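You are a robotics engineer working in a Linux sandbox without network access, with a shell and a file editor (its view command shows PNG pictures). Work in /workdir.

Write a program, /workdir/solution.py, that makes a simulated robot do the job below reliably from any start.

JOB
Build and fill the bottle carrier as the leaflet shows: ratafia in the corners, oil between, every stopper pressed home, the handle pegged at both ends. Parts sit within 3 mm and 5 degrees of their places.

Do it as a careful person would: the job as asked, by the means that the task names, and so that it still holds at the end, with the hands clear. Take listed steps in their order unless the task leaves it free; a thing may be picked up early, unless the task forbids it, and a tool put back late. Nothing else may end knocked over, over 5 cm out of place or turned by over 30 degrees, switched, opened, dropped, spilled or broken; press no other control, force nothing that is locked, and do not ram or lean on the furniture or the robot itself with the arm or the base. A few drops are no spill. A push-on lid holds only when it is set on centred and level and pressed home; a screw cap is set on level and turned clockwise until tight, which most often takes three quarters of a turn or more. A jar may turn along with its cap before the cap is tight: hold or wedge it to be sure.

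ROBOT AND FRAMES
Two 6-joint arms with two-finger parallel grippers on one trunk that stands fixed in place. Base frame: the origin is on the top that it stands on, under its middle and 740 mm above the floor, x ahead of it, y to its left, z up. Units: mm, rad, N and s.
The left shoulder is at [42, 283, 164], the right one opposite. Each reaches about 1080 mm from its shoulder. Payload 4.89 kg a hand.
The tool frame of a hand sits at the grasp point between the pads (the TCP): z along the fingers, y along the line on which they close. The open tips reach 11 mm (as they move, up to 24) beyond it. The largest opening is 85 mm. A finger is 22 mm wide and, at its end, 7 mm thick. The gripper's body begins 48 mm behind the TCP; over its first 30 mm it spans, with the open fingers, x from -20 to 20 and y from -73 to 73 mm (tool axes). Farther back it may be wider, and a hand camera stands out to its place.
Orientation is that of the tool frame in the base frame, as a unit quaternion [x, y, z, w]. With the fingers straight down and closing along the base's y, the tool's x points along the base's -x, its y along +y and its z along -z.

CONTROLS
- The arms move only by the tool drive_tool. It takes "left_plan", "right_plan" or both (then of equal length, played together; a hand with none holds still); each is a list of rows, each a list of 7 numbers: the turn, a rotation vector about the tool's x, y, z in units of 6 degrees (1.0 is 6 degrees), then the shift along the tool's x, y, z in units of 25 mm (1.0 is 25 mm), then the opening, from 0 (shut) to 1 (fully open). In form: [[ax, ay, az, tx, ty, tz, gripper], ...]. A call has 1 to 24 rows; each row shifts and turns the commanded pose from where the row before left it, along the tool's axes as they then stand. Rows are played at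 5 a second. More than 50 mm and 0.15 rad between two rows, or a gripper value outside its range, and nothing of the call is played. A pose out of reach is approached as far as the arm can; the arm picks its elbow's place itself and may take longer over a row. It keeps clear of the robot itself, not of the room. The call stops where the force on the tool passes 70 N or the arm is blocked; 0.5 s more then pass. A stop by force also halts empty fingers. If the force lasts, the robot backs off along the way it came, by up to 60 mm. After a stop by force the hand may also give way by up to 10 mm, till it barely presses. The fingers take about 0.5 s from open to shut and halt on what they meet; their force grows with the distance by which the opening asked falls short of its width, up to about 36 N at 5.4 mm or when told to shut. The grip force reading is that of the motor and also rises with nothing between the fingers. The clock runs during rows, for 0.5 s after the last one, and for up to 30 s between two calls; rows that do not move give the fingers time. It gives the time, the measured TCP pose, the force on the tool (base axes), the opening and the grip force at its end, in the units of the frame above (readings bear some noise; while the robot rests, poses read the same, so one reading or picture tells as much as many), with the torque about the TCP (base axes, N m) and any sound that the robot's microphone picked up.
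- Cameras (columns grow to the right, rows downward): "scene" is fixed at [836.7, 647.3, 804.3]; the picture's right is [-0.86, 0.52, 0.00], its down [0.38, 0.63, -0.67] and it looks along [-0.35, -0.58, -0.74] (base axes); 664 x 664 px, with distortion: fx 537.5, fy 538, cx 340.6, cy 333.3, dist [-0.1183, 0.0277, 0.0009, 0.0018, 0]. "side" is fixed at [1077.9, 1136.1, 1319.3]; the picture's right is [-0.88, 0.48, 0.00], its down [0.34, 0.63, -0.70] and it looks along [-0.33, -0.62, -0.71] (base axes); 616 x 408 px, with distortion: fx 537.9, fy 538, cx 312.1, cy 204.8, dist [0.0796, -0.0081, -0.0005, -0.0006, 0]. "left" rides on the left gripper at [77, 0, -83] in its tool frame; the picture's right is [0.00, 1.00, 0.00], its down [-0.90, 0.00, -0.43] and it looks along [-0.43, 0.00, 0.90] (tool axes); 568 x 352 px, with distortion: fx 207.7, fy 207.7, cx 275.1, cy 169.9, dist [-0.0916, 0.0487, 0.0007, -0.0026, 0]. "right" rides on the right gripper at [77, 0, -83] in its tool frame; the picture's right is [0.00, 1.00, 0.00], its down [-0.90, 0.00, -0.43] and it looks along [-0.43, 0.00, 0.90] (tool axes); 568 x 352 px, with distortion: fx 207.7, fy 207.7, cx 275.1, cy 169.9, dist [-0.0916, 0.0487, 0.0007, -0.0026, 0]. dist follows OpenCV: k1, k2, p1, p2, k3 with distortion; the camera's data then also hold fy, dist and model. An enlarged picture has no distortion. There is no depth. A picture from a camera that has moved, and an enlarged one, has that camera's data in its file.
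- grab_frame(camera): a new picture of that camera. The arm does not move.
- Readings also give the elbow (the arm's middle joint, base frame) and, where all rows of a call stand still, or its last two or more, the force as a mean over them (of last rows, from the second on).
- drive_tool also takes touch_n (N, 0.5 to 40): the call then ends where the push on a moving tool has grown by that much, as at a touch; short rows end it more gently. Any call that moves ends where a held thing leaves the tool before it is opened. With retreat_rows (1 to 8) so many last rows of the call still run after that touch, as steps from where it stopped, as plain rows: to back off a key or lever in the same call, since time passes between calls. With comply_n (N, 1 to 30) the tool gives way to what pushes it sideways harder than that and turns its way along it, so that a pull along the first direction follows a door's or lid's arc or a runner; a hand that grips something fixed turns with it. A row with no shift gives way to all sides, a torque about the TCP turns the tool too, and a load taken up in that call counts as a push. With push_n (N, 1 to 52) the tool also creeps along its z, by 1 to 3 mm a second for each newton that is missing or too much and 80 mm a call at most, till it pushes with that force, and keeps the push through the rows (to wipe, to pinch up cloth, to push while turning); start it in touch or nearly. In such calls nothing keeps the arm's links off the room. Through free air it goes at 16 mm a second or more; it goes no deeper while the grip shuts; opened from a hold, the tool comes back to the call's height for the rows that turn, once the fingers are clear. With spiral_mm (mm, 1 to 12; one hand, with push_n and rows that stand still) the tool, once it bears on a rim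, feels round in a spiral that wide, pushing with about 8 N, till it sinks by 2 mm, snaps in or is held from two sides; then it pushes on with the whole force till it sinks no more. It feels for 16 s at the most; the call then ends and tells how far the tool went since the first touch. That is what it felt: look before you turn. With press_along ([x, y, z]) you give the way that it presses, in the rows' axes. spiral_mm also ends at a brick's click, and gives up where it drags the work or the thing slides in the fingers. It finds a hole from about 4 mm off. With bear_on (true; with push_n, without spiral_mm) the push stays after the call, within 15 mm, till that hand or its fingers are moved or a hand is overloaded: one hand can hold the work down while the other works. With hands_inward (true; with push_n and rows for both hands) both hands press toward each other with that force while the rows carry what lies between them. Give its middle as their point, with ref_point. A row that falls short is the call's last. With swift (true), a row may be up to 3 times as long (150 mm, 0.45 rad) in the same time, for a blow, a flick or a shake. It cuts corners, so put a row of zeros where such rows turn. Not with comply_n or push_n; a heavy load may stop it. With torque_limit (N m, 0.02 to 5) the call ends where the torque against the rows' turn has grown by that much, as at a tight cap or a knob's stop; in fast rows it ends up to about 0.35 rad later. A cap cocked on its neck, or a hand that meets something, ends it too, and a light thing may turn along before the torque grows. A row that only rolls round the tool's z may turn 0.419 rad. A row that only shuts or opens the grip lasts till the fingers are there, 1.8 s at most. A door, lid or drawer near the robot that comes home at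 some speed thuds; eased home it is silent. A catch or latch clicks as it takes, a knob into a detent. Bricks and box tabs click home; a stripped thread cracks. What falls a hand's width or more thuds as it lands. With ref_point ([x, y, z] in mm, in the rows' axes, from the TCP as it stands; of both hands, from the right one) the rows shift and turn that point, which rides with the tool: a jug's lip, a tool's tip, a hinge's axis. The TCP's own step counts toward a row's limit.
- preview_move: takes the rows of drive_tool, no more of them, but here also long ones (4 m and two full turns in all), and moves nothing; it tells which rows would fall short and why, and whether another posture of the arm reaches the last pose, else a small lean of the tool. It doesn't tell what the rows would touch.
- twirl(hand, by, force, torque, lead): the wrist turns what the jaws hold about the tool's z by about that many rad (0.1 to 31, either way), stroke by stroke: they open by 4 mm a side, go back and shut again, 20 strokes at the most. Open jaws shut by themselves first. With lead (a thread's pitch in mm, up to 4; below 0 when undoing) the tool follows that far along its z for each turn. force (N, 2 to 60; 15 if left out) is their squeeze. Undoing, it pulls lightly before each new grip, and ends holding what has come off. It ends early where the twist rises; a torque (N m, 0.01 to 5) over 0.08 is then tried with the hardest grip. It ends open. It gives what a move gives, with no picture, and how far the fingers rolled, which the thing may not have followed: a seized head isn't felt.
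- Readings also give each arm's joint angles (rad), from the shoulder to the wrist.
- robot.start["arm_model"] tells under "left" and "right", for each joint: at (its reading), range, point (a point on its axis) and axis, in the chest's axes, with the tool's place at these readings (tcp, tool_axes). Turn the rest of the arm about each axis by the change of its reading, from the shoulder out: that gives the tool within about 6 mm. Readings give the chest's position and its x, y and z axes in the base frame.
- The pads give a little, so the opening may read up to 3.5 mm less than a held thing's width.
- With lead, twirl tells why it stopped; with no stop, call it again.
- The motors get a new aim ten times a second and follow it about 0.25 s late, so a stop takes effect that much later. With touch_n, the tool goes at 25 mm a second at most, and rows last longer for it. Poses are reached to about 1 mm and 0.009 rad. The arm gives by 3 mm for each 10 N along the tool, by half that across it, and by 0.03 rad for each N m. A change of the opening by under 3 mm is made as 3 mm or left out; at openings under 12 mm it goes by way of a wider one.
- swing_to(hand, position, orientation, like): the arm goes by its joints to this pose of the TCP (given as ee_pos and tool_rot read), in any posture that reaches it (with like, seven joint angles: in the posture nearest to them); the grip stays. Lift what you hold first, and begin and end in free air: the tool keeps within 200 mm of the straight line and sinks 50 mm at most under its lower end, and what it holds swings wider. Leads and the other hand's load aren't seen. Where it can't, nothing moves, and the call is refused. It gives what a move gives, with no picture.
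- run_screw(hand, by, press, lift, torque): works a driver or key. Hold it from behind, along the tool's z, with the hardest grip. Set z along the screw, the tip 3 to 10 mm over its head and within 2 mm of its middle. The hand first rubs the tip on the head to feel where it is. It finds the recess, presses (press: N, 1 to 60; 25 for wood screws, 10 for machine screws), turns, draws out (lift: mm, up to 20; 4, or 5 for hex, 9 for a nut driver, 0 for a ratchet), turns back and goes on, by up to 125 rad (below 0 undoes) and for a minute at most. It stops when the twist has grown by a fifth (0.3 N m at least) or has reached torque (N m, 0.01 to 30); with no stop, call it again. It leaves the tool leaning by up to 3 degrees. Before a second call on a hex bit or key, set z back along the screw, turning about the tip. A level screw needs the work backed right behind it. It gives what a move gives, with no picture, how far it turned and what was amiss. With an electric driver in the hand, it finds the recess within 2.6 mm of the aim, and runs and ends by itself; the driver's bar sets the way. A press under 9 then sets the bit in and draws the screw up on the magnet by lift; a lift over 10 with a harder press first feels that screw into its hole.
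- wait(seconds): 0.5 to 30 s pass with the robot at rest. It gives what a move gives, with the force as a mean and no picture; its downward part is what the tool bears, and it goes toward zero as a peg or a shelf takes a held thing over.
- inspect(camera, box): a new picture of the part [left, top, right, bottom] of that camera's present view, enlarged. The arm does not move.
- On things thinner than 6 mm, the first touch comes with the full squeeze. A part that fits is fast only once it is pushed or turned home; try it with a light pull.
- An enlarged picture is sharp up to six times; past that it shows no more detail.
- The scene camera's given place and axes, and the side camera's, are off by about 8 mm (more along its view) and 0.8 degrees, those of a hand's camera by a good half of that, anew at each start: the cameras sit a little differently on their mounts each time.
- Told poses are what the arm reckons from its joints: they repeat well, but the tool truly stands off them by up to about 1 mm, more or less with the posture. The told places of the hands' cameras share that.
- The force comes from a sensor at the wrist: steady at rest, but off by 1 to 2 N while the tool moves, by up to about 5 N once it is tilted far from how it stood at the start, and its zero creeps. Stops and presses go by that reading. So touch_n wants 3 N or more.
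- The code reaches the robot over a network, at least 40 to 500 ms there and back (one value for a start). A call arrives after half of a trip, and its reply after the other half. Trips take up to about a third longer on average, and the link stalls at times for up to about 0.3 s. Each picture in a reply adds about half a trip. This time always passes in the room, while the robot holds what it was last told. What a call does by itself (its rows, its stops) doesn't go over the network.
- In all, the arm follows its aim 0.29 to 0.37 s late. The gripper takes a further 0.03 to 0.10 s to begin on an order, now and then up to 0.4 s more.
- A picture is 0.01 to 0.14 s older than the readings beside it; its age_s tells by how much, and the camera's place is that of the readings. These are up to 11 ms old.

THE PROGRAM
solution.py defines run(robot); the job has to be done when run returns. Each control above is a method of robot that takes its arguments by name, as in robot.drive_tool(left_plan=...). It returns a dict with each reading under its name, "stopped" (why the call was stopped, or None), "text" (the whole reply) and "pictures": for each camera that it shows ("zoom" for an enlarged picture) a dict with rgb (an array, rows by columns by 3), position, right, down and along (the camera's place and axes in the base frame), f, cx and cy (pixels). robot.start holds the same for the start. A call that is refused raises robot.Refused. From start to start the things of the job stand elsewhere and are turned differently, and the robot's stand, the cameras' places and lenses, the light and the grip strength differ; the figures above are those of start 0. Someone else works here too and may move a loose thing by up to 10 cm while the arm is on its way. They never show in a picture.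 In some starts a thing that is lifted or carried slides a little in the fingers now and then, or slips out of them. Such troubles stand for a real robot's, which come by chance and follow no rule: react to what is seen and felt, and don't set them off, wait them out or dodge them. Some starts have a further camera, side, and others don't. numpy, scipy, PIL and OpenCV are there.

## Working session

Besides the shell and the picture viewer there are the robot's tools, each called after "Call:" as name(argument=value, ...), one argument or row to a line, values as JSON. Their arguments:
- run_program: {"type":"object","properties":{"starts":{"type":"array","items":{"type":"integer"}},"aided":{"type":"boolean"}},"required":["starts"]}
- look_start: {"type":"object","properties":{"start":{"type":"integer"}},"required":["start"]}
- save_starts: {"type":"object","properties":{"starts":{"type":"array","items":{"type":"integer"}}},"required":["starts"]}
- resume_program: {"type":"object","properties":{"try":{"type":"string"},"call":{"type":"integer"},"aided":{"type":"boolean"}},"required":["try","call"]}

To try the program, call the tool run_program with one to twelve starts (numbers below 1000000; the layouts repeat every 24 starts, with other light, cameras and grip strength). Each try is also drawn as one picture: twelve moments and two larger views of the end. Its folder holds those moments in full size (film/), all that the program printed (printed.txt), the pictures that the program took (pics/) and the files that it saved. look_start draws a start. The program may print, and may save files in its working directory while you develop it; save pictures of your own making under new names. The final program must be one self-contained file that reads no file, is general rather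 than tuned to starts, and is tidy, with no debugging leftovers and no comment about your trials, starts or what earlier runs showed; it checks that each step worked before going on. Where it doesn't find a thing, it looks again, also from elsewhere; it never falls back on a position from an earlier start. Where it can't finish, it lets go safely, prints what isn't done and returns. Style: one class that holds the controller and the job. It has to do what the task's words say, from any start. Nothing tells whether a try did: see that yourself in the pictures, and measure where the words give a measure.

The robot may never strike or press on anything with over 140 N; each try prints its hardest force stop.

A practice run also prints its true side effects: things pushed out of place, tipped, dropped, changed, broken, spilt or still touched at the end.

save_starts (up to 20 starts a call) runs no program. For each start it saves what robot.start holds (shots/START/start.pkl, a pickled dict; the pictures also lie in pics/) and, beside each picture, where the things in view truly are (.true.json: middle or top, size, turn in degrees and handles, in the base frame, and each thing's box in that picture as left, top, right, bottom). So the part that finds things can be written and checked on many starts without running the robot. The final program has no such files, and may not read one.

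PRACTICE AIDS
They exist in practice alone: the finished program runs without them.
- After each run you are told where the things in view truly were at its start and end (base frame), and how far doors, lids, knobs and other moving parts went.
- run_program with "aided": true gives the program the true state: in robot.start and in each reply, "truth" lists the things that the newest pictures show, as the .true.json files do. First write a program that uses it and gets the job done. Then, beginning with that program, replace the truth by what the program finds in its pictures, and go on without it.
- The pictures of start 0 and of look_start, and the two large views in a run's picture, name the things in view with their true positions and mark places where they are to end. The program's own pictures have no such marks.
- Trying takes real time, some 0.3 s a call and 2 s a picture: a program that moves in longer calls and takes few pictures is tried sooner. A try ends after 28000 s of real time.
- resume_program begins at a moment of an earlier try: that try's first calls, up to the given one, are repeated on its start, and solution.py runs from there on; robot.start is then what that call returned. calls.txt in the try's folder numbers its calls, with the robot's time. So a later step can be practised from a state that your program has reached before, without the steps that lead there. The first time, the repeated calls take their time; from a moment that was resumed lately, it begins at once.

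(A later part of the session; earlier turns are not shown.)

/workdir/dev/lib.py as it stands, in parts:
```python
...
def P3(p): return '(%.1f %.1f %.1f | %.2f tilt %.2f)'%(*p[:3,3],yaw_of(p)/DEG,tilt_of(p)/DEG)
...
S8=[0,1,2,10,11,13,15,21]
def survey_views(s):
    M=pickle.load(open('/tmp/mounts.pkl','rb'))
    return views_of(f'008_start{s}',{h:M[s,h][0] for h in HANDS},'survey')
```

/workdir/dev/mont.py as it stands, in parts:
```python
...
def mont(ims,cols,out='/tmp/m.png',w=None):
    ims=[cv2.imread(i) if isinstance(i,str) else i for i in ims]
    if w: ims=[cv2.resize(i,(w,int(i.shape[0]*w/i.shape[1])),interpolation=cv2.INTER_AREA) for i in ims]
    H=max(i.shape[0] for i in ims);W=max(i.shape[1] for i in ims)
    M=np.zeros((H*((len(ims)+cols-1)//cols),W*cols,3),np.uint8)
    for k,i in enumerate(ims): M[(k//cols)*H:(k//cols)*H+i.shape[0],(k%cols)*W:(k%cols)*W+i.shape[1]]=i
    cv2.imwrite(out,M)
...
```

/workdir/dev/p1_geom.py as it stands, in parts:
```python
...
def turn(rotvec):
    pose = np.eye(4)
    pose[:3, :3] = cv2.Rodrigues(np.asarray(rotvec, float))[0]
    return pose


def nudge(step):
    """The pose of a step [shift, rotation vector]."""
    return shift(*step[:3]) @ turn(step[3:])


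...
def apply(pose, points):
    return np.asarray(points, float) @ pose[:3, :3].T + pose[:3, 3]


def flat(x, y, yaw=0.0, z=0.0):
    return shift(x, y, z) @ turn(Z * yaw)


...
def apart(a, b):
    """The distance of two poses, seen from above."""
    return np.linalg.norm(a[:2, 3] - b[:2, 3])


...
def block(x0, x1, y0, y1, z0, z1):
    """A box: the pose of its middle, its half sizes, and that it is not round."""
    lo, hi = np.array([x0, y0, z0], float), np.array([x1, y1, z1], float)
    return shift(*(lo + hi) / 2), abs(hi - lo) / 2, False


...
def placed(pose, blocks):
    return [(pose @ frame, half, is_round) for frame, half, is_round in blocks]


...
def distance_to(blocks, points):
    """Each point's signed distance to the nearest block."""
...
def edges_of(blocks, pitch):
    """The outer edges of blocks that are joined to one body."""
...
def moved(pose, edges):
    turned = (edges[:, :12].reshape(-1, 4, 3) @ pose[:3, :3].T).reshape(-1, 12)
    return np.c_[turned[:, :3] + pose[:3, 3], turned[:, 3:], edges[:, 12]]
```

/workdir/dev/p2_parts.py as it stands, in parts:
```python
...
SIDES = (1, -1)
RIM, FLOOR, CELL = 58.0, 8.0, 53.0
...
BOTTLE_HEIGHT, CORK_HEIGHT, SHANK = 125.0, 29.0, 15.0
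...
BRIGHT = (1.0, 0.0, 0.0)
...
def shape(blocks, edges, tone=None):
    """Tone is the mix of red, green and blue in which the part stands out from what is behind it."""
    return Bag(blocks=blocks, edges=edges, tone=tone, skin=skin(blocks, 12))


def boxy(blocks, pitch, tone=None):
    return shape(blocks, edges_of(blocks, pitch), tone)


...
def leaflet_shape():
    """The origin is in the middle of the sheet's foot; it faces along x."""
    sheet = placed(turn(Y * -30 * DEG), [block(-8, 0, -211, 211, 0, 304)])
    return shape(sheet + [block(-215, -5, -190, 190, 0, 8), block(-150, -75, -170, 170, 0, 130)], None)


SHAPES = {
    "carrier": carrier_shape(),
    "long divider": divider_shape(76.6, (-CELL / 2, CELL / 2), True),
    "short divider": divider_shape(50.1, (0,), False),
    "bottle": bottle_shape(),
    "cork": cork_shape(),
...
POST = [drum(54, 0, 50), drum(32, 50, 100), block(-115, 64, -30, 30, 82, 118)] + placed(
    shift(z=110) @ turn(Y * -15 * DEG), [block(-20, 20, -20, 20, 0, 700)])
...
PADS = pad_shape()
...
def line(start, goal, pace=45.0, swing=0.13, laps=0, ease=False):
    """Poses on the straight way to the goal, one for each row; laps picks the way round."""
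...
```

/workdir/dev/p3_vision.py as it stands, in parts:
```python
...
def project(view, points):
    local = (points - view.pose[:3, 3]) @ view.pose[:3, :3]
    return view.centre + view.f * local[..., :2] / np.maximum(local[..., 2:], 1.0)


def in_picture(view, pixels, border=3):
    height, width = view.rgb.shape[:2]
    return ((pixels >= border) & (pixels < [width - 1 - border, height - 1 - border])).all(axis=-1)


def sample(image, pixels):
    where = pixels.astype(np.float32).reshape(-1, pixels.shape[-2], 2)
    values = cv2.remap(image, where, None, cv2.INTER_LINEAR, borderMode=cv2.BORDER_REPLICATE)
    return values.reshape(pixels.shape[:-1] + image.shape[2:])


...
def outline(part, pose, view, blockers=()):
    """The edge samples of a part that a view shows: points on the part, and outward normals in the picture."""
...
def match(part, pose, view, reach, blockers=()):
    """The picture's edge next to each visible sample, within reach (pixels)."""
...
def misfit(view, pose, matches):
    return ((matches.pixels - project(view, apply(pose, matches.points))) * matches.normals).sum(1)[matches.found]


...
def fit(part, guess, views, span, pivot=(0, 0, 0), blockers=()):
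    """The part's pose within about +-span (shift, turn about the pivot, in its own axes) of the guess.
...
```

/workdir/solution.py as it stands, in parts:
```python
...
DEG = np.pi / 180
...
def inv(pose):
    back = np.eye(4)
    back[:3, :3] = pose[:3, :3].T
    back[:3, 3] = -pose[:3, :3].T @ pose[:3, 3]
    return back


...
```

View /tmp/m.png

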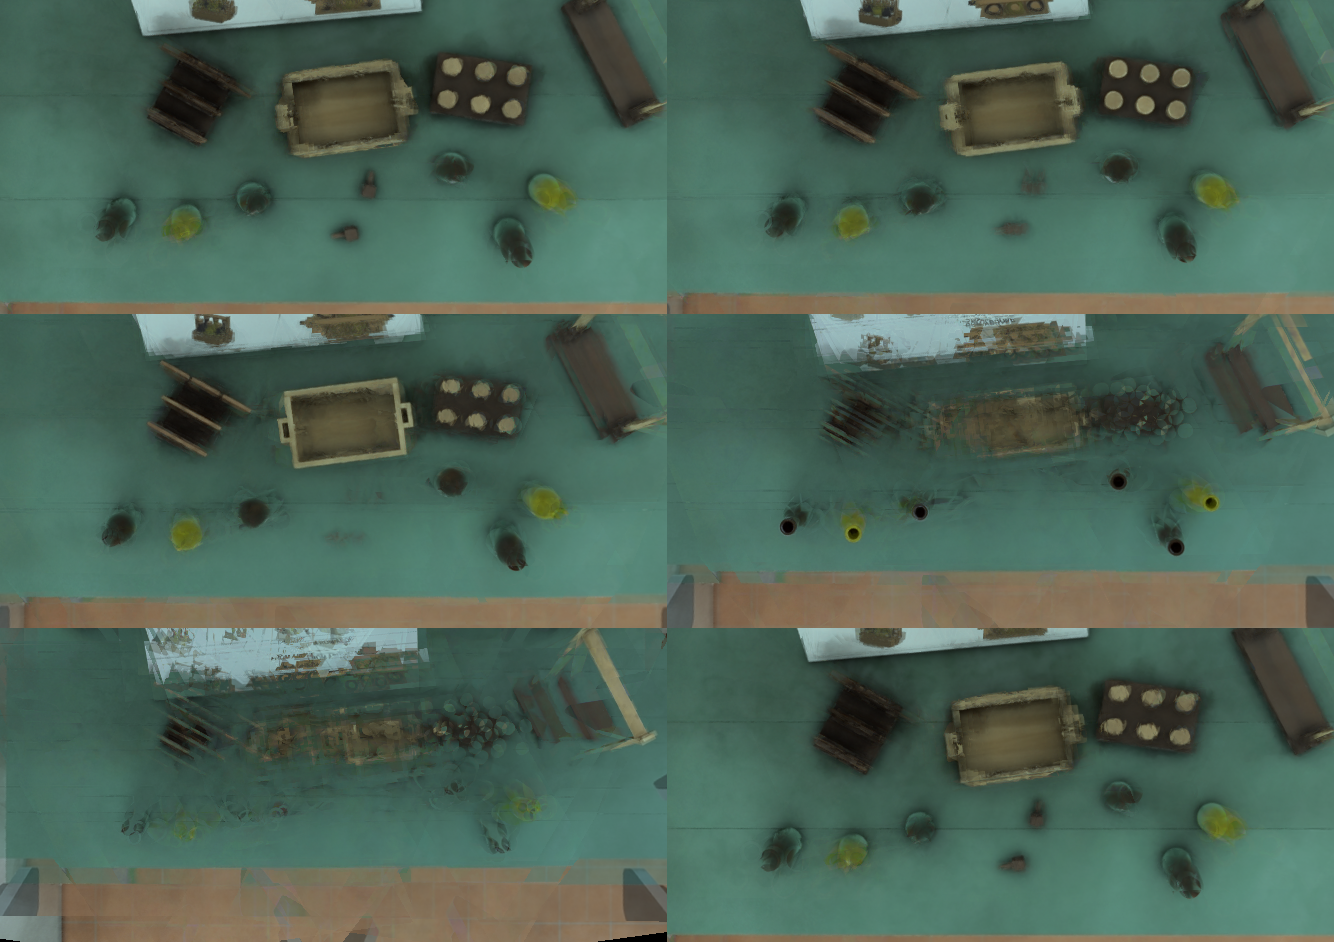

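```bash
cd /workdir/dev; cat > /tmp/a.py <<'E'
exec(open('/workdir/dev/lib.py').read())
import warnings; warnings.simplefilter('ignore')
def col(V,P):
    st=[]
    for v in V:
        p=project(v,P); c=np.log(sample(v.rgb,p[None])[0]+8.)-v.table; c[~in_picture(v,p)]=np.nan; st.append(c)
    c=np.nanmedian(np.nanmedian(st,0),0); return '%5.2f %5.2f %5.2f|'%(c[0],c[0]-c[1],c[1]-c[2])
G=np.stack(np.meshgrid(np.arange(100,680,10),np.arange(-500,500,10),[0]),-1).reshape(-1,3)
print('rim floor div rack cork tray handle stand peg oil rat mouth_oil mouth_rat')
for s in S8:
    V=survey_views(s); T=truth_of(s)
    for v in V:
        p=project(v,G); c=sample(v.rgb,p[None])[0][in_picture(v,p)].astype('f4'); c=c[c[:,1]>c[:,0]*1.08]; v.table=np.log(np.median(c,0)+8)
    def at(name,pts):
        t=[t for t in T if name in t['name']][0]; return col(V,apply(flat(*t['centre'][:2],t['yaw']*DEG),pts))
    L=lambda y,z,h=30:[(x,y,z) for x in np.linspace(-h,h,21)]
    print(s,np.exp(V[1].table).round(),at('wooden',L(54,58)),at('wooden',L(0,8)),at('short',L(0,62)),at('short',L(20,12)),at('cork',L(0,35,5)),at('cork',[(24,0,12)]),at('carrier handle',L(0,182)),at('carrier handle',L(15,12)),at('peg',[(10,0,18)]),at('oil',L(0,40,8)),at('rata',L(0,40,8)),at('oil',L(0,125,4)),at('rata',L(0,125,4)))
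E
python3 /tmp/a.py
cat > /tmp/b.py <<'E'
exec(open('/workdir/dev/lib.py').read())
import warnings; warnings.simplefilter('ignore')
def fused(V,pose,z,hx,hy,px=.4):
    xs=np.arange(-hx,hx,px); ys=np.arange(-hy,hy,px)
    G=apply(pose,np.stack(np.meshgrid(xs,ys,[z]),-1)[:,:,0]); st=[]
    for v in V:
        p=project(v,G); im=sample(v.rgb,p).astype('f4'); im[~in_picture(v,p)]=np.nan; st.append(im)
    im=(255*(np.nan_to_num(np.nanmedian(st,0))/200).clip(0,1)**.6).astype('u1')[:,:,::-1].copy()
    for x in range(-hx+10,hx,20): cv2.line(im,(int((x+hx)/px),0),(int((x+hx)/px),8),(255,255,255)); cv2.putText(im,str(x),(int((x+hx)/px)-8,20),0,.33,(255,255,255))
    for y in range(-hy+10,hy,20): cv2.line(im,(0,int((y+hy)/px)),(8,int((y+hy)/px)),(255,255,255)); cv2.putText(im,str(y),(10,int((y+hy)/px)+4),0,.33,(255,255,255))
    return im
V=survey_views(11); T=truth_of(11); ims=[]
g=lambda n,k=0:(lambda t:flat(*t['centre'][:2],t['yaw']*DEG))(sorted([t for t in T if n in t['name']],key=lambda t:t['centre'][0]+t['centre'][1])[k])
mont([fused(V,g('short'),20,130,90),fused(V,g('cork',1),14,130,90),fused(V,g('carrier handle'),12,130,70),fused(V,g('carrier handle'),185,130,70)],2)
E
python3 /tmp/b.py
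```

```text
rim floor div rack cork tray handle stand peg oil rat mouth_oil mouth_rat
0 [70. 89. 81.]  0.72  0.40  0.16|  0.47  0.44  0.21|  0.50  0.49  0.13| -0.90  0.42 -0.02|  0.78  0.41  0.15| -0.35  0.42  0.01|  0.88  0.41  0.16|  0.09  0.43  0.03|  0.14  0.43  0.03|  0.33  0.29  0.92| -0.53  0.28  0.08| -0.28  0.31  1.49| -1.68  0.53 -0.07|
1 [ 91. 104.  83.]  0.62  0.40  0.16|  0.20  0.45  0.22|  0.48  0.45  0.10| -0.93  0.43  0.04|  0.69  0.42  0.16| -0.30  0.41  0.02|  0.80  0.40  0.17|  0.15  0.45  0.03|  0.09  0.42  0.01|  0.35  0.31  0.99| -0.33  0.44  0.19| -0.80  0.30  0.93| -1.85  0.39 -0.09|
2 [106. 124. 100.]  0.65  0.37  0.13|  0.31  0.46  0.22|  0.51  0.48  0.12| -0.66  0.42 -0.02|  0.75  0.41  0.15| -0.26  0.42  0.07|  0.74  0.41  0.14|  0.12  0.46  0.02|  0.15  0.43  0.01|  0.44  0.27  0.96| -0.48  0.39  0.07| -0.30  0.32  1.64| -1.82  0.60 -0.05|
10 [ 95. 116. 102.]  0.68  0.38  0.17|  0.40  0.44  0.21|  0.44  0.48  0.11| -0.65  0.41 -0.03|  0.66  0.42  0.15| -0.38  0.44  0.01|  0.62  0.37  0.14|  0.02  0.44  0.04|  0.12  0.43  0.02|  0.35  0.30  0.90| -0.50  0.33  0.11| -0.37  0.33  1.50| -1.78  0.67 -0.10|
11 [ 84. 103.  86.]  0.65  0.38  0.17|  0.40  0.45  0.22|  0.51  0.48  0.11| -0.63  0.42 -0.03|  0.63  0.42  0.15| -0.36  0.44  0.01|  0.76  0.41  0.13|  0.03  0.45  0.02|  0.06  0.42  0.01|  0.37  0.29  1.00| -0.61  0.24  0.05| -0.43  0.33  1.49| -1.85  0.52 -0.07|
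13 [ 92. 111.  95.]  0.65  0.38  0.17|  0.42  0.44  0.22|  0.46  0.51  0.13| -1.01  0.45 -0.01|  0.60  0.42  0.15| -0.39  0.42  0.01|  0.84  0.40  0.15|  0.06  0.44  0.02|  0.04  0.42 -0.00|  0.26  0.28  0.88| -0.56  0.28  0.07| -0.55  0.32  1.31| -1.74  0.64 -0.09|
15 [79. 94. 80.]  0.77  0.38  0.16|  0.50  0.45  0.22|  0.38  0.40  0.10| -0.55  0.41 -0.01|  0.73  0.43  0.15| -0.41  0.45  0.02|  0.83  0.41  0.16|  0.10  0.45  0.03|  0.06  0.41 -0.00|  0.46  0.29  1.05| -0.43  0.30  0.08| -0.25  0.22  1.47| -0.91  0.40 -0.18|
21 [68. 81. 71.]  0.65  0.39  0.17|  0.35  0.44  0.25|  0.37  0.50  0.15| -0.61  0.47  0.03|  0.76  0.41  0.16| -0.32  0.45  0.11|  0.80  0.43  0.17|  0.15  0.44  0.05|  0.09  0.45 -0.02|  0.35  0.27  0.93| -0.49  0.27  0.11| -0.26  0.31  1.47| -1.50  0.56 -0.09|
```

View /tmp/m.png

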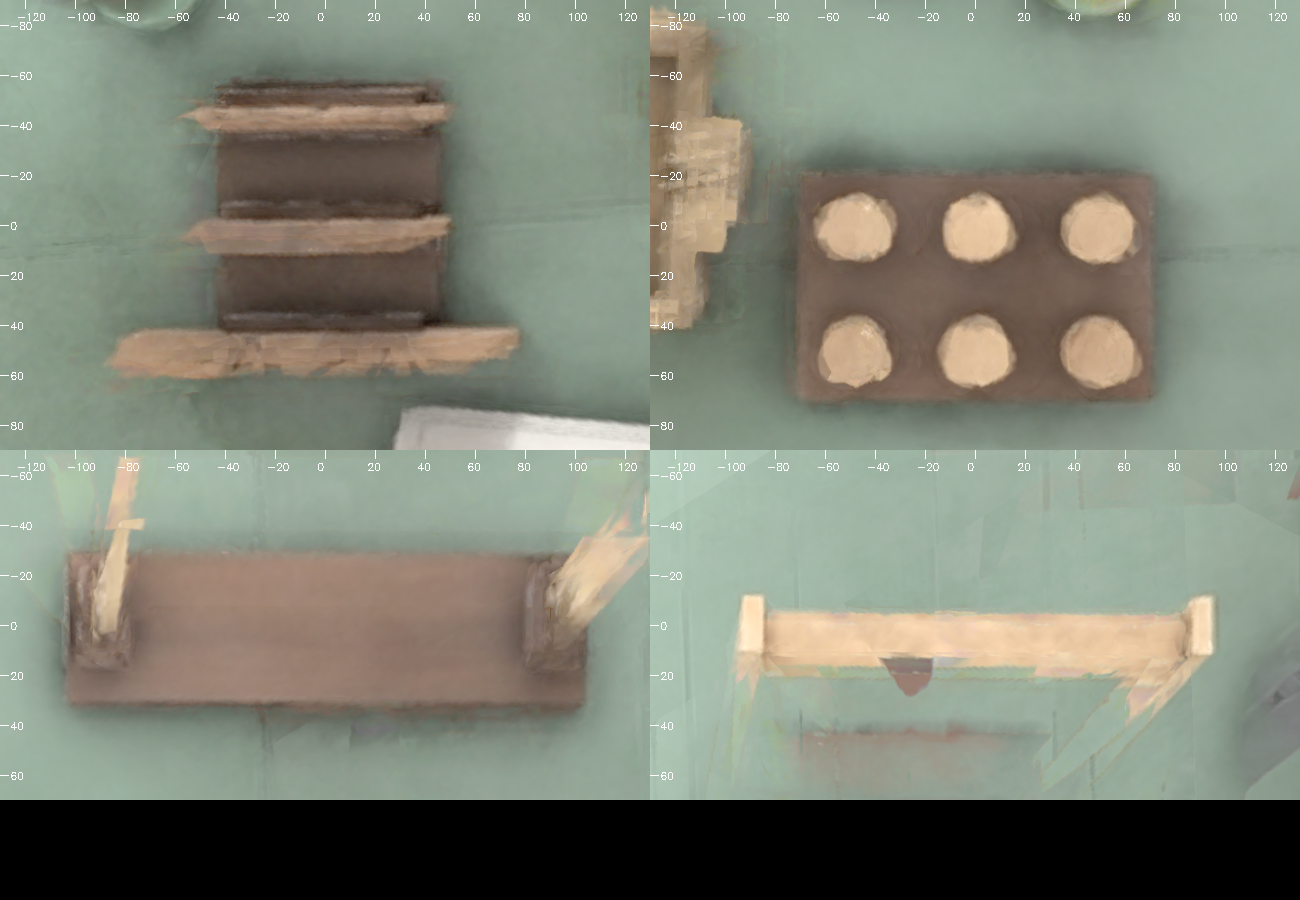

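```bash
cd /workdir/dev; cat >> p3_vision.py <<'E'
def calibrate(mount, pad_views, views, carrier):
    """The camera's pose on its hand that best explains its pictures of the pads and of the carrier."""
    part, scale = SHAPES["carrier"], np.array([1, 1, 1, 0.01, 0.01, 0.01])
    fits = [fit(part, carrier, [view], [12, 12, 0, 0, 0, 4 * DEG]) for view in views]
    sights = [(view, f.pose) for view, f in zip(views, fits) if f.count > 100 and f.share > 0.5]
    for reach in (5, 3, 3):
        pads = [(view, match(PADS, np.eye(4), view, reach)) for view in pad_views]
        rims = [(view, match(part, pose, view, 2)) for view, pose in sights]

        def errors(step):
            for view in pad_views + views:
                view.pose = view.tool @ mount @ nudge(step[:6] * scale)
            at = carrier @ flat(step[6], step[7], step[8] / 100)
            return np.concatenate([misfit(view, view.tool, m) / 2 for view, m in pads]
                                  + [misfit(view, at, m) for view, m in rims] + [step / 20])

        step = optimize.least_squares(errors, np.zeros(9), loss="cauchy", f_scale=0.5).x
        errors(step)
        mount, carrier = mount @ nudge(step[:6] * scale), carrier @ flat(step[6], step[7], step[8] / 100)
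        sights = [(view, carrier) for view, _ in sights]
    return mount if len(sights) > 1 else None


E
python3 - <<'E'
s=open('p3_vision.py').read()
s=s.replace("pads = [(view, match(PADS, np.eye(4), view, reach)) for view in pad_views]","pads = [(view, match(PADS, view.tool, view, reach)) for view in pad_views]")
open('p3_vision.py','w').write(s)
s=open('p2_parts.py').read()
a=s.index('    "rack":'); b=s.index('}',a)
s=s[:a]+'''    "rack": boxy([block(-46, 46, -23, 23, 0, 13), block(-46, 46, -11, 11, 13, 30)], 3),
    "tray": boxy([block(-24, 24, -24, 24, 0, 16)], 3),
    "stand": boxy([block(-105, 105, -32, 32, 0, 12)] + [block(s * 77, s * 103, -19, 19, 12, 35) for s in SIDES], 3),
'''+s[b:]
s=s.replace('''    sheet = placed(turn(Y * -30 * DEG), [block(-8, 0, -211, 211, 0, 304)])
    return shape(sheet + [block(-215, -5, -190, 190, 0, 8), block(-150, -75, -170, 170, 0, 130)], None)''','''    slope, sheet = turn(Y * -30 * DEG), [block(-6, 0, -210, 210, 0, 302)]
    stand = [block(-215, -5, -210, 210, 0, 8), block(-150, -80, -170, 170, 0, 130)]
    return shape(placed(slope, sheet) + stand, moved(slope, edges_of(sheet, 5)), BRIGHT)''')
open('p2_parts.py','w').write(s)
E
cat > p4_search.py <<'E'
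# ---------------------------------------------------------------- searching the table

TABLE = np.array([[-60.0, -600.0], [740.0, 600.0]])


def level_grid(corners, z, pitch):
    return np.stack(np.meshgrid(*(np.arange(a, b, pitch) for a, b in corners.T), [z], indexing="ij"), -1)[:, :, 0]


def tints(view):
    """A picture's colours as log ratios to the bare table's, which is the greenest large area in it."""
    if not hasattr(view, "tints"):
        logs = np.log(view.rgb.astype(np.float32) + 8)
        pixels = project(view, level_grid(TABLE, 0, 8))
        colours = sample(logs, pixels)[in_picture(view, pixels)]
        warmth = colours[:, 0] - colours[:, 1]
        view.tints = logs - np.median(colours[abs(warmth - np.percentile(warmth, 20)) < 0.06], axis=0)
    return view.tints


def colours_at(views, points):
    """How light, how warm and how yellow most of the views show the points."""
    layers = []
    for view in views:
        pixels = project(view, points)
        covered = np.zeros(view.rgb.shape[:2], np.uint8)
        for frame, half, _ in view.blockers:
            corners = apply(frame, np.array(list(np.ndindex(2, 2, 2))) * 2 * half - half)
            if apply(inv(view.pose), corners)[:, 2].min() > 5:
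                cv2.fillConvexPoly(covered, cv2.convexHull(project(view, corners).astype(np.int32)), 1)
        seen = in_picture(view, pixels) & (sample(covered, pixels) == 0)
        layers.append(np.where(seen[..., None], sample(tints(view), pixels), np.inf))
    layers = np.sort(np.stack(layers, -1))
    count = np.isfinite(layers).sum(axis=-1, keepdims=True)
    middle = sum(np.take_along_axis(layers, k, -1) for k in (np.maximum(count - 1, 0) // 2, count // 2)) / 2
    red, green, blue = np.moveaxis(np.nan_to_num(middle[..., 0], posinf=0), -1, 0)
    return Bag(light=red, warm=red - green, yellow=green - blue)


def ramp(value, low, high):
    return np.clip((value - low) / (high - low), 0, 1)


def pale_wood(c):
    return ramp(c.light, 0.05, 0.3) * ramp(c.warm, 0.2, 0.32) * ramp(c.yellow, 0.6, 0.4)


def dark_wood(c):
    return ramp(c.light, 0.6, 0.4) * ramp(c.light, -0.8, -0.5) * ramp(c.warm, 0.15, 0.33) * ramp(c.yellow, 0.4, 0.2)


def paper(c):
    return ramp(c.light, 0.3, 0.6) * ramp(c.warm, 0.4, 0.3) * ramp(c.yellow, 0.4, 0.2)


def lightness(c):
    return np.clip(c.light, -2, 0.3)


def patch(x0, x1, y0, y1, mirror=False):
    return lambda x, y: (x0 <= x) & (x <= x1) & (y0 <= (abs(y) if mirror else y)) & ((abs(y) if mirror else y) <= y1)


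def band(half_x, half_y, inner, outer):
    return lambda x, y: abs(np.maximum(abs(x) - half_x, abs(y) - half_y) - (inner + outer) / 2) <= (outer - inner) / 2


def hoop(inner, outer, towards=(0, 0)):
    return lambda x, y: (inner <= np.hypot(x, y)) & (np.hypot(x, y) <= outer) & (x * towards[0] + y * towards[1] >= 0)


def hoop_halves(inner, outer):
    return [hoop(inner, outer, towards) for towards in ((1, 0), (-1, 0), (0, 1), (0, -1))]


def sign(colour, z, base, radius, period, on, off, pitch=2.0):
    """How a part shows from above at height z: patches that have the colour, and patches that lack it."""
    return Bag(colour=colour, z=z, base=base, radius=radius, period=period, on=on, off=off, pitch=pitch)


def bar_sign(z, base, half, core, gap):
    on = [patch(-half + 2, 0, -core, core), patch(0, half - 2, -core, core)]
    off = [patch(-half, half, gap, gap + 6), patch(-half, half, -gap - 6, -gap),
           lambda x, y: patch(half + 5, half + 13, -core - 1, core + 1)(abs(x), y)]
    return sign(pale_wood, z, base, half + 14, np.pi, on, off)


SIGNS = {
    "leaflet": sign(paper, 4, 0, 245, 2 * np.pi, [patch(-13, -4, -200, 200), patch(-13, -4, 170, 202, True)],
                    [patch(6, 22, -200, 200), patch(-20, 0, 218, 240, True)], 4.0),
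    "carrier": sign(pale_wood, RIM, 0, 118, np.pi, [band(85, 58.5, -7, -1)], [band(85, 58.5, 4, 11)]),
    "handle": bar_sign(176, 12, 92, 6, 17),
    "long divider": bar_sign(60, 12, 76, 1.5, 7),
    "short divider": bar_sign(60, 12, 50, 1.5, 7),
    "cork": sign(pale_wood, 34, 6, 24, 0, [hoop(0, 10.5)], hoop_halves(17, 23)),
    "bottle": sign(lightness, BOTTLE_HEIGHT - 1, 0, 14, 0, hoop_halves(9, 12.5), [hoop(0, 6)], 1.5),
    "peg": sign(dark_wood, 12, 9, 42, 2 * np.pi, [band(0, 0, 0, 7), patch(10, 26, -2, 2)],
                [band(0, 0, 14, 20), patch(14, 28, 7, 12, True), patch(35, 41, -4, 4)], 1.5),
}


def spots(kind, views, corners, known, most):
    """The poses at which the views look most like a part, with their scores, outside of the known blocks."""
    look = SIGNS[kind]
    grid = level_grid(corners, look.z, look.pitch)
    plan = look.colour(colours_at(views, grid)).astype(np.float32)
    half = int(look.radius / look.pitch) + 1
    x, y = np.mgrid[-half:half + 1, -half:half + 1] * look.pitch
    best, yaws = np.full(plan.shape, -9.0, np.float32), np.zeros(plan.shape)
    for yaw in np.linspace(0, look.period, int(look.period * half / 1.5) + 1, endpoint=False):
        along, across = x * np.cos(yaw) + y * np.sin(yaw), y * np.cos(yaw) - x * np.sin(yaw)
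        masks = [region(along, across).astype(np.float32) for region in look.on + look.off]
        means = [cv2.filter2D(plan, -1, mask / max(mask.sum(), 1)) for mask in masks]
        score = np.min(means[:len(look.on)], axis=0) - np.max(means[len(look.on):], axis=0)
        yaws[score > best] = yaw
        best = np.maximum(best, score)
    peaks = np.argwhere((best > 0.2) & (best == ndimage.maximum_filter(best, 7)))
    found = []
    for i, j in sorted(peaks, key=lambda ij: -best[tuple(ij)]):
        pose = flat(*grid[i, j, :2], yaws[i, j], look.base)
        column = [[*pose[:2, 3], z] for z in (4, 30, 60)]
        if all(apart(pose, other) > 24 for other, _ in found) and distance_to(known, np.array(column)).min() > 5:
            found.append((pose, best[i, j]))
        if len(found) == most:
            break
    return found


def holds_oil(views, bottle):
    points = apply(bottle, level_grid(np.array([[-6, -6], [7, 7]]), 75, 3))
    return np.median(colours_at(views, points).yellow) > 0.5


E
cat > /tmp/a.py <<'E'
exec(open('/workdir/dev/lib.py').read())
N={'leaflet':1,'carrier':1,'handle':1,'long divider':1,'short divider':2,'cork':6,'bottle':6,'peg':2}
NM={'carrier':'wooden','handle':'carrier handle','bottle':'small','peg':'peg','cork':'cork'}
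for s in map(int,sys.argv[1:]):
    V=survey_views(s); T=truth_of(s); known=list(POST); print('start',s)
    for kind,n in N.items():
        t0=time.time(); F=spots(kind,V,TABLE,known,n+2); o=''
        for k,(p,sc) in enumerate(F):
            c=[t for t in T if NM.get(kind,kind) in t['name']]
            d=min([np.hypot(*(p[:2,3]-t['centre'][:2])) for t in c]) if c else -1
            o+=('| ' if k==n else '')+'%.2f(%.0f%s) '%(sc,d,' oil' if kind=='bottle' and holds_oil(V,p) else '')
            if kind=='leaflet': o+=P3(p)
            if k<n: known+=placed(p,SHAPES[kind].blocks)
            if kind=='leaflet' and k==0:
                r=fit(SHAPES[kind],p,V,[8,8,0,0,0,.03]); o+=P3(r.pose)+' %.2f '%r.share
                for v in V: v.blockers+=placed(p,SHAPES[kind].blocks)
        print('  ',kind,'%.1fs'%(time.time()-t0),o)
E
python3 /tmp/a.py 0 1 2 15 > /tmp/o1 2>&1 & python3 /tmp/a.py 10 11 13 21 > /tmp/o2 2>&1; wait; cat /tmp/o1 /tmp/o2
```

```text
start 0
   leaflet 4.3s 0.94(-1) (280.0 96.0 0.0 | 6.92 tilt 0.00)(278.0 88.7 0.0 | 6.76 tilt 0.00) 0.77 | 0.55(-1) (268.0 224.0 0.0 | 2.77 tilt 0.00)0.51(-1) (700.0 -592.0 0.0 | 90.00 tilt 0.00)
   carrier 4.1s 0.92(2) | 0.52(414) 0.52(34) 
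   handle 6.8s 0.93(3) | 0.36(142) 0.27(148) 
   long divider 5.8s 0.90(1) | 0.68(44) 0.68(89) 
   short divider 3.8s 1.00(0) 1.00(1) | 0.61(677) 0.52(483) 
   cork 0.4s 1.00(50) 1.00(49) 1.00(50) 1.00(2) 1.00(3) 1.00(2) | 0.64(192) 0.57(161) 
   bottle 0.9s 1.54(0) 1.52(3) 1.52(2) 1.38(1) 1.07(2 oil) 0.87(2 oil) | 0.39(409) 0.38(160) 
   peg 12.9s 0.94(9) 0.94(10) | 0.60(259) 0.58(184) 
start 1
   leaflet 3.9s 0.85(-1) (280.0 -116.0 0.0 | -4.15 tilt 0.00)(278.4 -110.0 0.0 | -3.13 tilt 0.00) 0.86 | 0.57(-1) (268.0 -272.0 0.0 | -1.38 tilt 0.00)0.52(-1) (88.0 100.0 0.0 | 91.38 tilt 0.00)
   carrier 4.0s 0.93(0) | 0.65(454) 0.56(420) 
   handle 6.5s 0.98(2) | 0.63(27) 0.47(931) 
   long divider 8.1s 0.89(1) | 0.67(91) 0.66(45) 
   short divider 6.2s 0.99(1) 0.99(3) | 0.64(412) 0.55(407) 
   cork 0.5s 1.00(49) 1.00(50) 1.00(50) 1.00(2) 1.00(2) 1.00(3) | 0.75(259) 0.50(431) 
   bottle 1.2s 1.77(2) 1.42(1) 1.41(1) 1.33(2) 1.19(2 oil) 1.05(1 oil) | 0.38(305) 0.37(397) 
   peg 21.0s 0.94(12) 0.94(9) | 0.74(96) 0.73(140) 
start 2
   leaflet 4.6s 0.94(-1) (272.0 -96.0 0.0 | 5.54 tilt 0.00)(270.6 -97.2 0.0 | 6.23 tilt 0.00) 0.78 | 0.56(-1) (32.0 -148.0 0.0 | -178.62 tilt 0.00)0.55(-1) (-8.0 -88.0 0.0 | 156.46 tilt 0.00)
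   carrier 4.3s 0.91(1) | 0.56(431) 0.52(340) 
   handle 7.8s 1.00(3) | 0.61(27) 0.38(880) 
   long divider 6.9s 0.73(5) | 0.71(91) 0.70(46) 
   short divider 5.1s 1.00(1) 0.98(4) | 0.57(25) 0.43(420) 
   cork 0.6s 1.00(50) 1.00(50) 1.00(3) 1.00(50) 1.00(3) 1.00(3) | 0.50(389) 0.33(474) 
   bottle 1.3s 2.04(1) 1.40(1) 1.37(0) 1.20(2) 0.81(2 oil) 0.78(2 oil) | 0.38(493) 0.38(525) 
   peg 17.2s 0.94(11) 0.94(13) | 0.73(338) 0.72(276) 
start 15
   leaflet 6.4s 0.76(-1) (392.0 128.0 0.0 | -174.46 tilt 0.00)(394.0 127.4 0.0 | -174.07 tilt 0.00) 0.61 | 0.50(-1) (380.0 284.0 0.0 | -173.08 tilt 0.00)0.49(-1) (404.0 -8.0 0.0 | -175.85 tilt 0.00)
   carrier 5.7s 0.73(6) | 0.43(40) 0.42(32) 
   handle 10.2s 0.87(2) | 0.49(414) 0.42(380) 
   long divider 7.5s 0.87(6) | 0.68(45) 0.62(89) 
   short divider 4.2s 1.00(3) 0.89(5) | 0.65(576) 0.62(793) 
   cork 0.4s 1.00(1) 1.00(1) 1.00(1) 1.00(47) 1.00(47) 1.00(47) | 0.95(262) 0.72(458) 
   bottle 0.9s 1.42(3) 1.42(2) 1.34(2) 0.73(1 oil) 0.72(3 oil) 0.41(161) | 0.37(48) 0.36(484) 
   peg 14.8s 0.86(9) 0.81(9) | 0.76(217) 0.66(198) 
start 10
   leaflet 4.2s 0.78(-1) (304.0 24.0 0.0 | -2.77 tilt 0.00)(302.2 15.3 0.0 | -3.86 tilt 0.00) 0.78 | 0.70(-1) (84.0 -176.0 0.0 | -96.92 tilt 0.00)0.60(-1) (292.0 -140.0 0.0 | -1.38 tilt 0.00)
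   carrier 4.1s 0.92(1) | 0.58(398) 0.57(427) 
   handle 7.0s 0.81(8) | 0.25(395) 0.23(255) 
   long divider 5.8s 0.78(1) | 0.59(45) 0.59(91) 
   short divider 3.8s 1.00(0) 0.98(1) | 0.53(589) 0.49(389) 
   cork 0.4s 1.00(49) 1.00(50) 1.00(49) 1.00(2) 1.00(2) 1.00(2) | 0.65(203) 
   bottle 0.9s 1.67(1) 1.45(0) 1.42(0) 1.17(1) 0.93(2 oil) 0.81(0 oil) | 0.46(403) 0.30(249) 
   peg 13.1s 0.94(9) 0.94(12) | 0.64(209) 0.62(270) 
start 11
   leaflet 4.0s 0.66(-1) (276.0 -20.0 0.0 | 8.31 tilt 0.00)(279.9 -25.1 0.0 | 9.34 tilt 0.00) 0.69 | 0.50(-1) (264.0 100.0 0.0 | 5.54 tilt 0.00)0.49(-1) (40.0 -76.0 0.0 | -170.31 tilt 0.00)
   carrier 4.0s 0.93(1) | 0.58(395) 0.56(366) 
   handle 6.8s 0.90(6) | 0.27(176) 0.21(323) 
   long divider 6.5s 0.78(2) | 0.67(45) 0.65(89) 
   short divider 5.7s 1.00(1) 0.98(4) | 0.51(408) 0.51(410) 
   cork 0.6s 1.00(51) 1.00(50) 1.00(50) 1.00(3) 1.00(3) 1.00(3) | 0.70(236) 0.41(218) 
   bottle 1.2s 1.64(0) 1.62(0) 1.52(1) 1.41(0) 1.15(2 oil) 0.97(2 oil) | 0.35(334) 0.31(412) 
   peg 18.1s 0.94(10) 0.94(11) | 0.71(435) 0.61(281) 
start 13
   leaflet 4.7s 0.76(-1) (284.0 -64.0 0.0 | 4.15 tilt 0.00)(281.6 -58.8 0.0 | 5.14 tilt 0.00) 0.80 | 0.58(-1) (244.0 144.0 0.0 | 90.00 tilt 0.00)0.55(-1) (44.0 -112.0 0.0 | -171.69 tilt 0.00)
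   carrier 5.6s 0.93(1) | 0.58(529) 0.58(456) 
   handle 8.9s 0.95(5) | 0.28(344) 0.28(168) 
   long divider 6.5s 0.91(0) | 0.66(90) 0.66(45) 
   short divider 4.8s 0.98(1) 0.97(2) | 0.88(700) 0.71(626) 
   cork 0.5s 1.00(49) 1.00(48) 1.00(47) 1.00(1) 1.00(1) 1.00(2) | 0.67(205) 0.65(259) 
   bottle 1.0s 1.53(1) 1.51(1) 1.45(0) 1.45(0) 1.11(2 oil) 0.89(2 oil) | 0.33(465) 0.31(380) 
   peg 17.2s 0.94(9) 0.94(12) | 0.74(218) 0.68(243) 
start 21
   leaflet 5.7s 0.86(-1) (308.0 72.0 0.0 | 2.77 tilt 0.00)(306.4 66.4 0.0 | 3.28 tilt 0.00) 0.72 | 0.51(-1) (48.0 -116.0 0.0 | -99.69 tilt 0.00)0.50(-1) (316.0 -88.0 0.0 | 5.54 tilt 0.00)
   carrier 5.7s 0.91(1) | 0.50(369) 0.49(387) 
   handle 10.3s 0.97(3) | 0.47(902) 0.22(301) 
   long divider 8.3s 0.64(45) | 0.62(94) 0.60(0) 
   short divider 4.7s 0.95(4) 0.64(52) | 0.63(52) 0.55(640) 
   cork 0.6s 1.00(50) 1.00(51) 1.00(52) 1.00(4) 1.00(3) 1.00(4) | 0.74(459) 0.62(395) 
   bottle 1.1s 1.65(1) 1.47(2) 1.36(2) 1.24(2) 1.18(4 oil) 0.74(2 oil) | 0.28(550) 0.27(436) 
   peg 14.9s 0.95(13) 0.94(11) | 0.80(640) 0.77(757) 
```

```bash
cd /workdir/dev; python3 - <<'E'
s=open('p4_search.py').read()
a=s.index('def pale_wood'); b=s.index('def holds_oil')
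s=s[:a]+'''def pale_wood(c):
    return np.maximum(c.light + c.warm, -0.2) * ramp(c.yellow, 0.7, 0.45) * ramp(c.warm, 0.0, 0.25)


def brown(c):
    return 2.2 * np.clip(c.warm, 0, 0.42) * ramp(c.light, 0.7, 0.5) * ramp(c.yellow, 0.5, 0.3)


def paper(c):
    return ramp(c.light, 0.1, 0.6) * ramp(c.warm, 0.4, 0.3) * ramp(c.yellow, 0.4, 0.2)


def lightness(c):
    return np.clip(c.light, -2, 0.3) + 2


def dots(*corners, count=12):
    """Points along the path through the corners."""
    corners = np.array(corners, float)
    return np.vstack([np.linspace(a, b, count, endpoint=len(corners) == 2) for a, b in zip(corners, corners[1:])])


def outline_dots(x, y, count=8):
    return dots((x, y), (-x, y), (-x, -y), (x, -y), (x, y), count=count)


def arc(radius, start=0.0, length=2 * np.pi):
    angles = start + np.linspace(0, length, 10, endpoint=False)
    return radius * np.c_[np.cos(angles), np.sin(angles)]


def half_arcs(radius):
    return [arc(radius, k * np.pi / 2, np.pi) for k in range(4)]


def sign(colour, z, base, period, on, off, pitch=2.0):
    """How a part whose origin is at height base shows at height z: spots with the colour, and spots without."""
    return Bag(colour=colour, z=z, base=base, period=period, on=on, off=off, pitch=pitch)


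def bar_sign(z, base, half, gap):
    on = [dots((0, 0), (s * (half - 24), 0), count=6) for s in SIDES]
    on += [dots((s * (half - 22), 0), (s * (half - 3), 0), count=5) for s in SIDES]
    off = [dots((-half, s * gap), (half, s * gap)) for s in SIDES]
    off.append(np.vstack([dots((s * (half + 6), 0), (s * (half + 13), 0), count=3) for s in SIDES]))
    return sign(pale_wood, z, base, np.pi, on, off)


SIGNS = {
    "leaflet": sign(paper, 4, 0, 2 * np.pi, [dots((-7, 0), (-7, s * 202)) for s in SIDES],
                    [dots((7, -200), (7, 200), count=20)] + [dots((-5, s * 218), (-20, s * 232), count=4) for s in SIDES], 4),
    "carrier": sign(pale_wood, RIM, 0, np.pi, [outline_dots(81, 54.5)], [outline_dots(92, 65.5)]),
    "handle": bar_sign(176, 12, 92, 20),
    "long divider": bar_sign(60, 12, 76, 10),
    "short divider": bar_sign(60, 12, 50, 10),
    "cork": sign(pale_wood, 34, 6, 0, [arc(4), arc(10)], half_arcs(19)),
    "bottle": sign(lightness, BOTTLE_HEIGHT - 1, 0, 0, half_arcs(10.5), [arc(2), arc(5.5)], 1.5),
    "peg": sign(brown, 12, 9, 2 * np.pi, [outline_dots(6, 6, 2), dots((11, 0), (25, 0), count=5)],
                [dots((15, 10), (30, 10), (38, 0), (30, -10), (15, -10), count=3),
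                 dots((8, 16), (-16, 16), (-16, -16), (8, -16), count=4)], 1.5),
}


def table_top(views):
    """The outline of the table, as far as the views show it."""
    grid = level_grid(TABLE, 0, 6)
    colours = colours_at(views, grid)
    bare = (colours.warm < 0.08) & (abs(colours.yellow) < 0.12) & (abs(colours.light) < 0.6) & (colours.light != 0)
    return cv2.convexHull(grid[ndimage.binary_opening(bare, iterations=3)][:, :2].astype(np.float32))


def within(outline, point):
    """How far a point lies inside an outline."""
    return cv2.pointPolygonTest(outline, (float(point[0]), float(point[1])), True)


def spots(kind, views, corners, table, known, most):
    """The poses on the table, outside of the known blocks, at which the views look most like a part."""
    look = SIGNS[kind]
    grid = level_grid(corners, look.z, look.pitch)
    plan = look.colour(colours_at(views, grid)).astype(np.float32)
    on_table = cv2.fillConvexPoly(np.zeros(plan.shape, np.uint8), ((table - corners[0]) / look.pitch).astype(np.int32)[..., ::-1], 1)
    anchors = np.argwhere((plan > 0.3) & (on_table > 0))
    reach = max(np.linalg.norm(region, axis=1).max() for region in look.on) / look.pitch
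    rows = []
    for yaw in np.linspace(0, look.period, int(look.period * reach / 1.3) + 1, endpoint=False):
        regions = [np.round(region @ turn(Z * yaw)[:2, :2].T / look.pitch).astype(int) for region in look.on + look.off]
        middles, weakest, strongest = anchors - regions[0][0], np.full(len(anchors), np.inf), np.zeros(len(anchors))
        for k, region in enumerate(regions):
            cells = middles[:, None] + region
            mean = plan.take(cells[..., 0] * plan.shape[1] + cells[..., 1], mode="clip").mean(axis=1)
            weakest, strongest = (np.minimum(weakest, mean), strongest) if k < len(look.on) else (weakest, np.maximum(strongest, mean))
            keep = weakest - strongest > 0.3
            middles, weakest, strongest = middles[keep], weakest[keep], strongest[keep]
        rows.append(np.c_[corners[0] + middles * look.pitch, np.full(len(middles), yaw), weakest - strongest])
    rows, found = np.vstack(rows), []
    while len(rows) and len(found) < most:
        x, y, yaw, score = rows[rows[:, 3].argmax()]
        rows = rows[np.hypot(rows[:, 0] - x, rows[:, 1] - y) > 24]
        if within(table, (x, y)) > 5 and distance_to(known, np.array([[x, y, z] for z in (4, 30, 60)])).min() > 5:
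            found.append((flat(x, y, yaw, look.base), score))
    return found


'''+s[b:]
open('p4_search.py','w').write(s)
E
sed -i 's/F=spots(kind,V,TABLE,known,n+2)/F=spots(kind,V,TABLE,top,known,n+2)/; s/known=list(POST);/known=list(POST); top=table_top(V); print(top.min(0),top.max(0));/' /tmp/a.py
python3 /tmp/a.py 0 1 2 15 > /tmp/o1 2>&1 & python3 /tmp/a.py 10 11 13 21 > /tmp/o2 2>&1; wait; cat /tmp/o1 /tmp/o2 | sed 's/ 0.0 |//g; s/tilt 0.00//g'
```

```text
[[ -60. -594.]] [[708. 594.]]
start 0
   leaflet 2.1s 1.00(-1) (280.0 84.0 5.88 )(278.0 88.7 6.76 ) 0.77 | 0.62(-1) (288.0 12.0 8.82 )0.55(-1) (292.0 -12.0 8.82 )
   carrier 1.7s 1.01(1) | 0.52(25) 0.50(35) 
   handle 2.3s 1.00(2) | 0.35(140) 0.35(143) 
   long divider 1.2s 0.88(1) | 0.32(715) 
   short divider 1.0s 0.97(2) 0.91(1) | 0.40(677) 0.38(727) 
   cork 0.4s 1.16(2) 1.05(50) 1.00(1) 0.97(1) 0.92(45) 0.92(50) | 0.59(192) 0.55(870) 
   bottle 1.3s 1.56(2) 1.53(3) 1.48(1) 1.38(2) 0.92(0 oil) 0.80(3 oil) | 0.38(146) 0.34(408) 
   peg 2.5s 0.91(9) 0.89(13) | 0.57(165) 0.52(391) 
[[ -60. -600.]] [[708. 594.]]
start 1
   leaflet 1.8s 0.88(-1) (280.0 -108.0 -2.94 )(278.4 -110.0 -3.13 ) 0.87 | 0.59(-1) (276.0 -192.0 -1.47 )0.56(-1) (176.0 104.0 89.63 )
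   carrier 1.9s 0.88(0) | 0.46(34) 0.46(24) 
   handle 2.3s 0.94(3) | 0.30(55) 
   long divider 1.0s 0.85(1) 
   short divider 0.9s 0.89(1) 0.88(1) | 0.41(418) 0.40(434) 
   cork 0.4s 1.00(48) 0.99(1) 0.98(2) 0.96(1) 0.96(50) 0.93(49) | 0.71(449) 0.70(431) 
   bottle 1.5s 1.85(1) 1.33(1) 1.31(2) 1.20(2) 1.11(2 oil) 0.97(1 oil) | 0.35(439) 0.32(99) 
   peg 2.8s 0.88(11) 0.87(12) | 0.56(219) 0.52(92) 
[[ -60. -600.]] [[708. 546.]]
start 2
   leaflet 1.9s 1.00(-1) (272.0 -92.0 5.88 )(270.4 -95.8 6.18 ) 0.73 | 0.58(-1) (32.0 -156.0 -176.33 )0.56(-1) (28.0 -132.0 -177.80 )
   carrier 2.5s 0.90(2) | 0.45(25) 0.44(35) 
   handle 3.1s 0.91(4) 
   long divider 1.5s 0.71(5) | 0.60(341) 0.31(309) 
   short divider 1.3s 0.90(1) 0.90(1) | 0.55(341) 0.49(371) 
   cork 0.5s 1.03(1) 0.97(1) 0.96(50) 0.94(1) 0.90(51) 0.89(49) | 0.49(531) 0.42(173) 
   bottle 1.4s 2.04(1) 1.23(0) 1.22(1) 1.07(2) 0.75(1 oil) 0.71(2 oil) | 0.35(276) 
   peg 2.6s 0.86(11) 0.85(12) | 0.61(412) 0.48(273) 
[[ -54. -600.]] [[738. 594.]]
start 15
   leaflet 1.6s 0.87(-1) (392.0 128.0 -174.86 )(394.0 127.4 -174.07 ) 0.61 | 0.57(-1) (384.0 208.0 -173.39 )0.48(-1) (508.0 -76.0 -89.63 )
   carrier 1.7s 0.84(3) | 0.50(38) 0.49(26) 
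   handle 2.3s 0.91(1) | 0.36(422) 0.34(124) 
   long divider 1.1s 0.80(2) | 0.31(652) 
   short divider 1.0s 0.82(2) 0.55(6) | 0.33(576) 
   cork 0.4s 1.14(1) 1.05(48) 1.02(458) 1.02(2) 1.00(49) 0.98(3) | 0.97(264) 0.90(48) 
   bottle 1.4s 1.44(4) 1.42(1) 1.38(2) 0.73(1 oil) 0.72(2 oil) 0.37(161) | 0.35(483) 0.34(48) 
   peg 2.6s 0.78(8) 0.68(9) | 0.56(158) 0.53(222) 
[[ -24. -600.]] [[708. 594.]]
start 10
   leaflet 1.6s 0.82(-1) (304.0 12.0 -2.94 )(302.2 15.3 -3.87 ) 0.78 | 0.56(-1) (112.0 -180.0 -96.98 )0.54(-1) (188.0 256.0 76.41 )
   carrier 1.5s 0.97(1) | 0.50(25) 0.47(37) 
   handle 2.2s 0.79(8) 
   long divider 0.8s 0.69(3) 
   short divider 0.8s 0.84(0) 0.80(3) | 0.34(587) 
   cork 0.4s 1.04(1) 1.04(0) 1.01(48) 0.99(2) 0.97(49) 0.96(47) | 0.49(216) 0.47(194) 
   bottle 1.1s 1.78(1) 1.33(0) 1.33(0) 1.09(1) 0.84(0 oil) 0.79(2 oil) | 0.40(399) 
   peg 2.2s 0.89(10) 0.83(12) | 0.52(412) 0.46(269) 
[[ -60. -600.]] [[708. 594.]]
start 11
   leaflet 1.4s 0.84(-1) (280.0 -32.0 8.82 )(281.6 -35.3 9.29 ) 0.79 | 0.60(-1) (280.0 -4.0 10.29 )0.54(-1) (96.0 148.0 102.86 )
   carrier 1.5s 0.95(1) | 0.49(25) 0.47(39) 
   handle 2.6s 0.92(3) | 0.36(21) 0.30(316) 
   long divider 1.2s 0.72(4) | 0.35(328) 
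   short divider 1.1s 0.87(1) 0.86(1) | 0.50(137) 0.36(255) 
   cork 0.5s 1.10(1) 1.05(47) 1.02(2) 0.99(2) 0.93(46) 0.92(50) | 0.61(234) 0.33(199) 
   bottle 1.5s 1.81(0) 1.61(2) 1.54(1) 1.39(2) 1.06(2 oil) 0.92(2 oil) | 0.38(263) 
   peg 2.3s 0.90(12) 0.87(12) | 0.57(436) 0.51(357) 
[[ -60. -594.]] [[708. 594.]]
start 13
   leaflet 1.9s 0.85(-1) (284.0 -64.0 4.41 )(281.6 -58.8 5.14 ) 0.80 | 0.54(-1) (40.0 -108.0 -176.33 )0.52(-1) (152.0 144.0 89.63 )
   carrier 2.3s 0.93(1) | 0.52(23) 0.48(36) 
   handle 3.1s 0.97(1) | 0.36(170) 0.32(183) 
   long divider 1.4s 0.79(3) 
   short divider 1.2s 0.82(1) 0.82(1) | 0.72(702) 0.47(629) 
   cork 0.5s 1.09(1) 1.05(47) 0.99(1) 0.99(47) 0.97(50) 0.92(1) | 0.47(259) 0.47(834) 
   bottle 1.5s 1.51(1) 1.48(1) 1.47(1) 1.44(2) 1.00(2 oil) 0.79(0 oil) | 0.33(377) 
   peg 2.9s 0.91(11) 0.84(12) | 0.53(491) 0.49(403) 
[[ -60. -600.]] [[702. 594.]]
start 21
   leaflet 2.0s 0.92(-1) (308.0 68.0 2.94 )(306.4 66.4 3.28 ) 0.72 | 0.66(-1) (136.0 -132.0 -96.98 )0.60(-1) (112.0 -128.0 -98.45 )
   carrier 1.9s 0.95(1) | 0.53(23) 0.48(39) 
   handle 2.4s 0.89(6) 
   long divider 1.3s 0.38(9) 
   short divider 1.2s 0.77(4) 0.67(283) | 0.61(6) 
   cork 0.5s 1.12(2) 1.03(2) 1.03(46) 1.01(1) 0.99(50) 0.97(49) | 0.71(422) 0.69(400) 
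   bottle 1.4s 1.57(1) 1.42(2) 1.32(0) 1.22(2) 1.14(2 oil) 0.72(1 oil) 
   peg 2.7s 0.90(13) 0.86(13) | 0.55(395) 0.54(414) 
```

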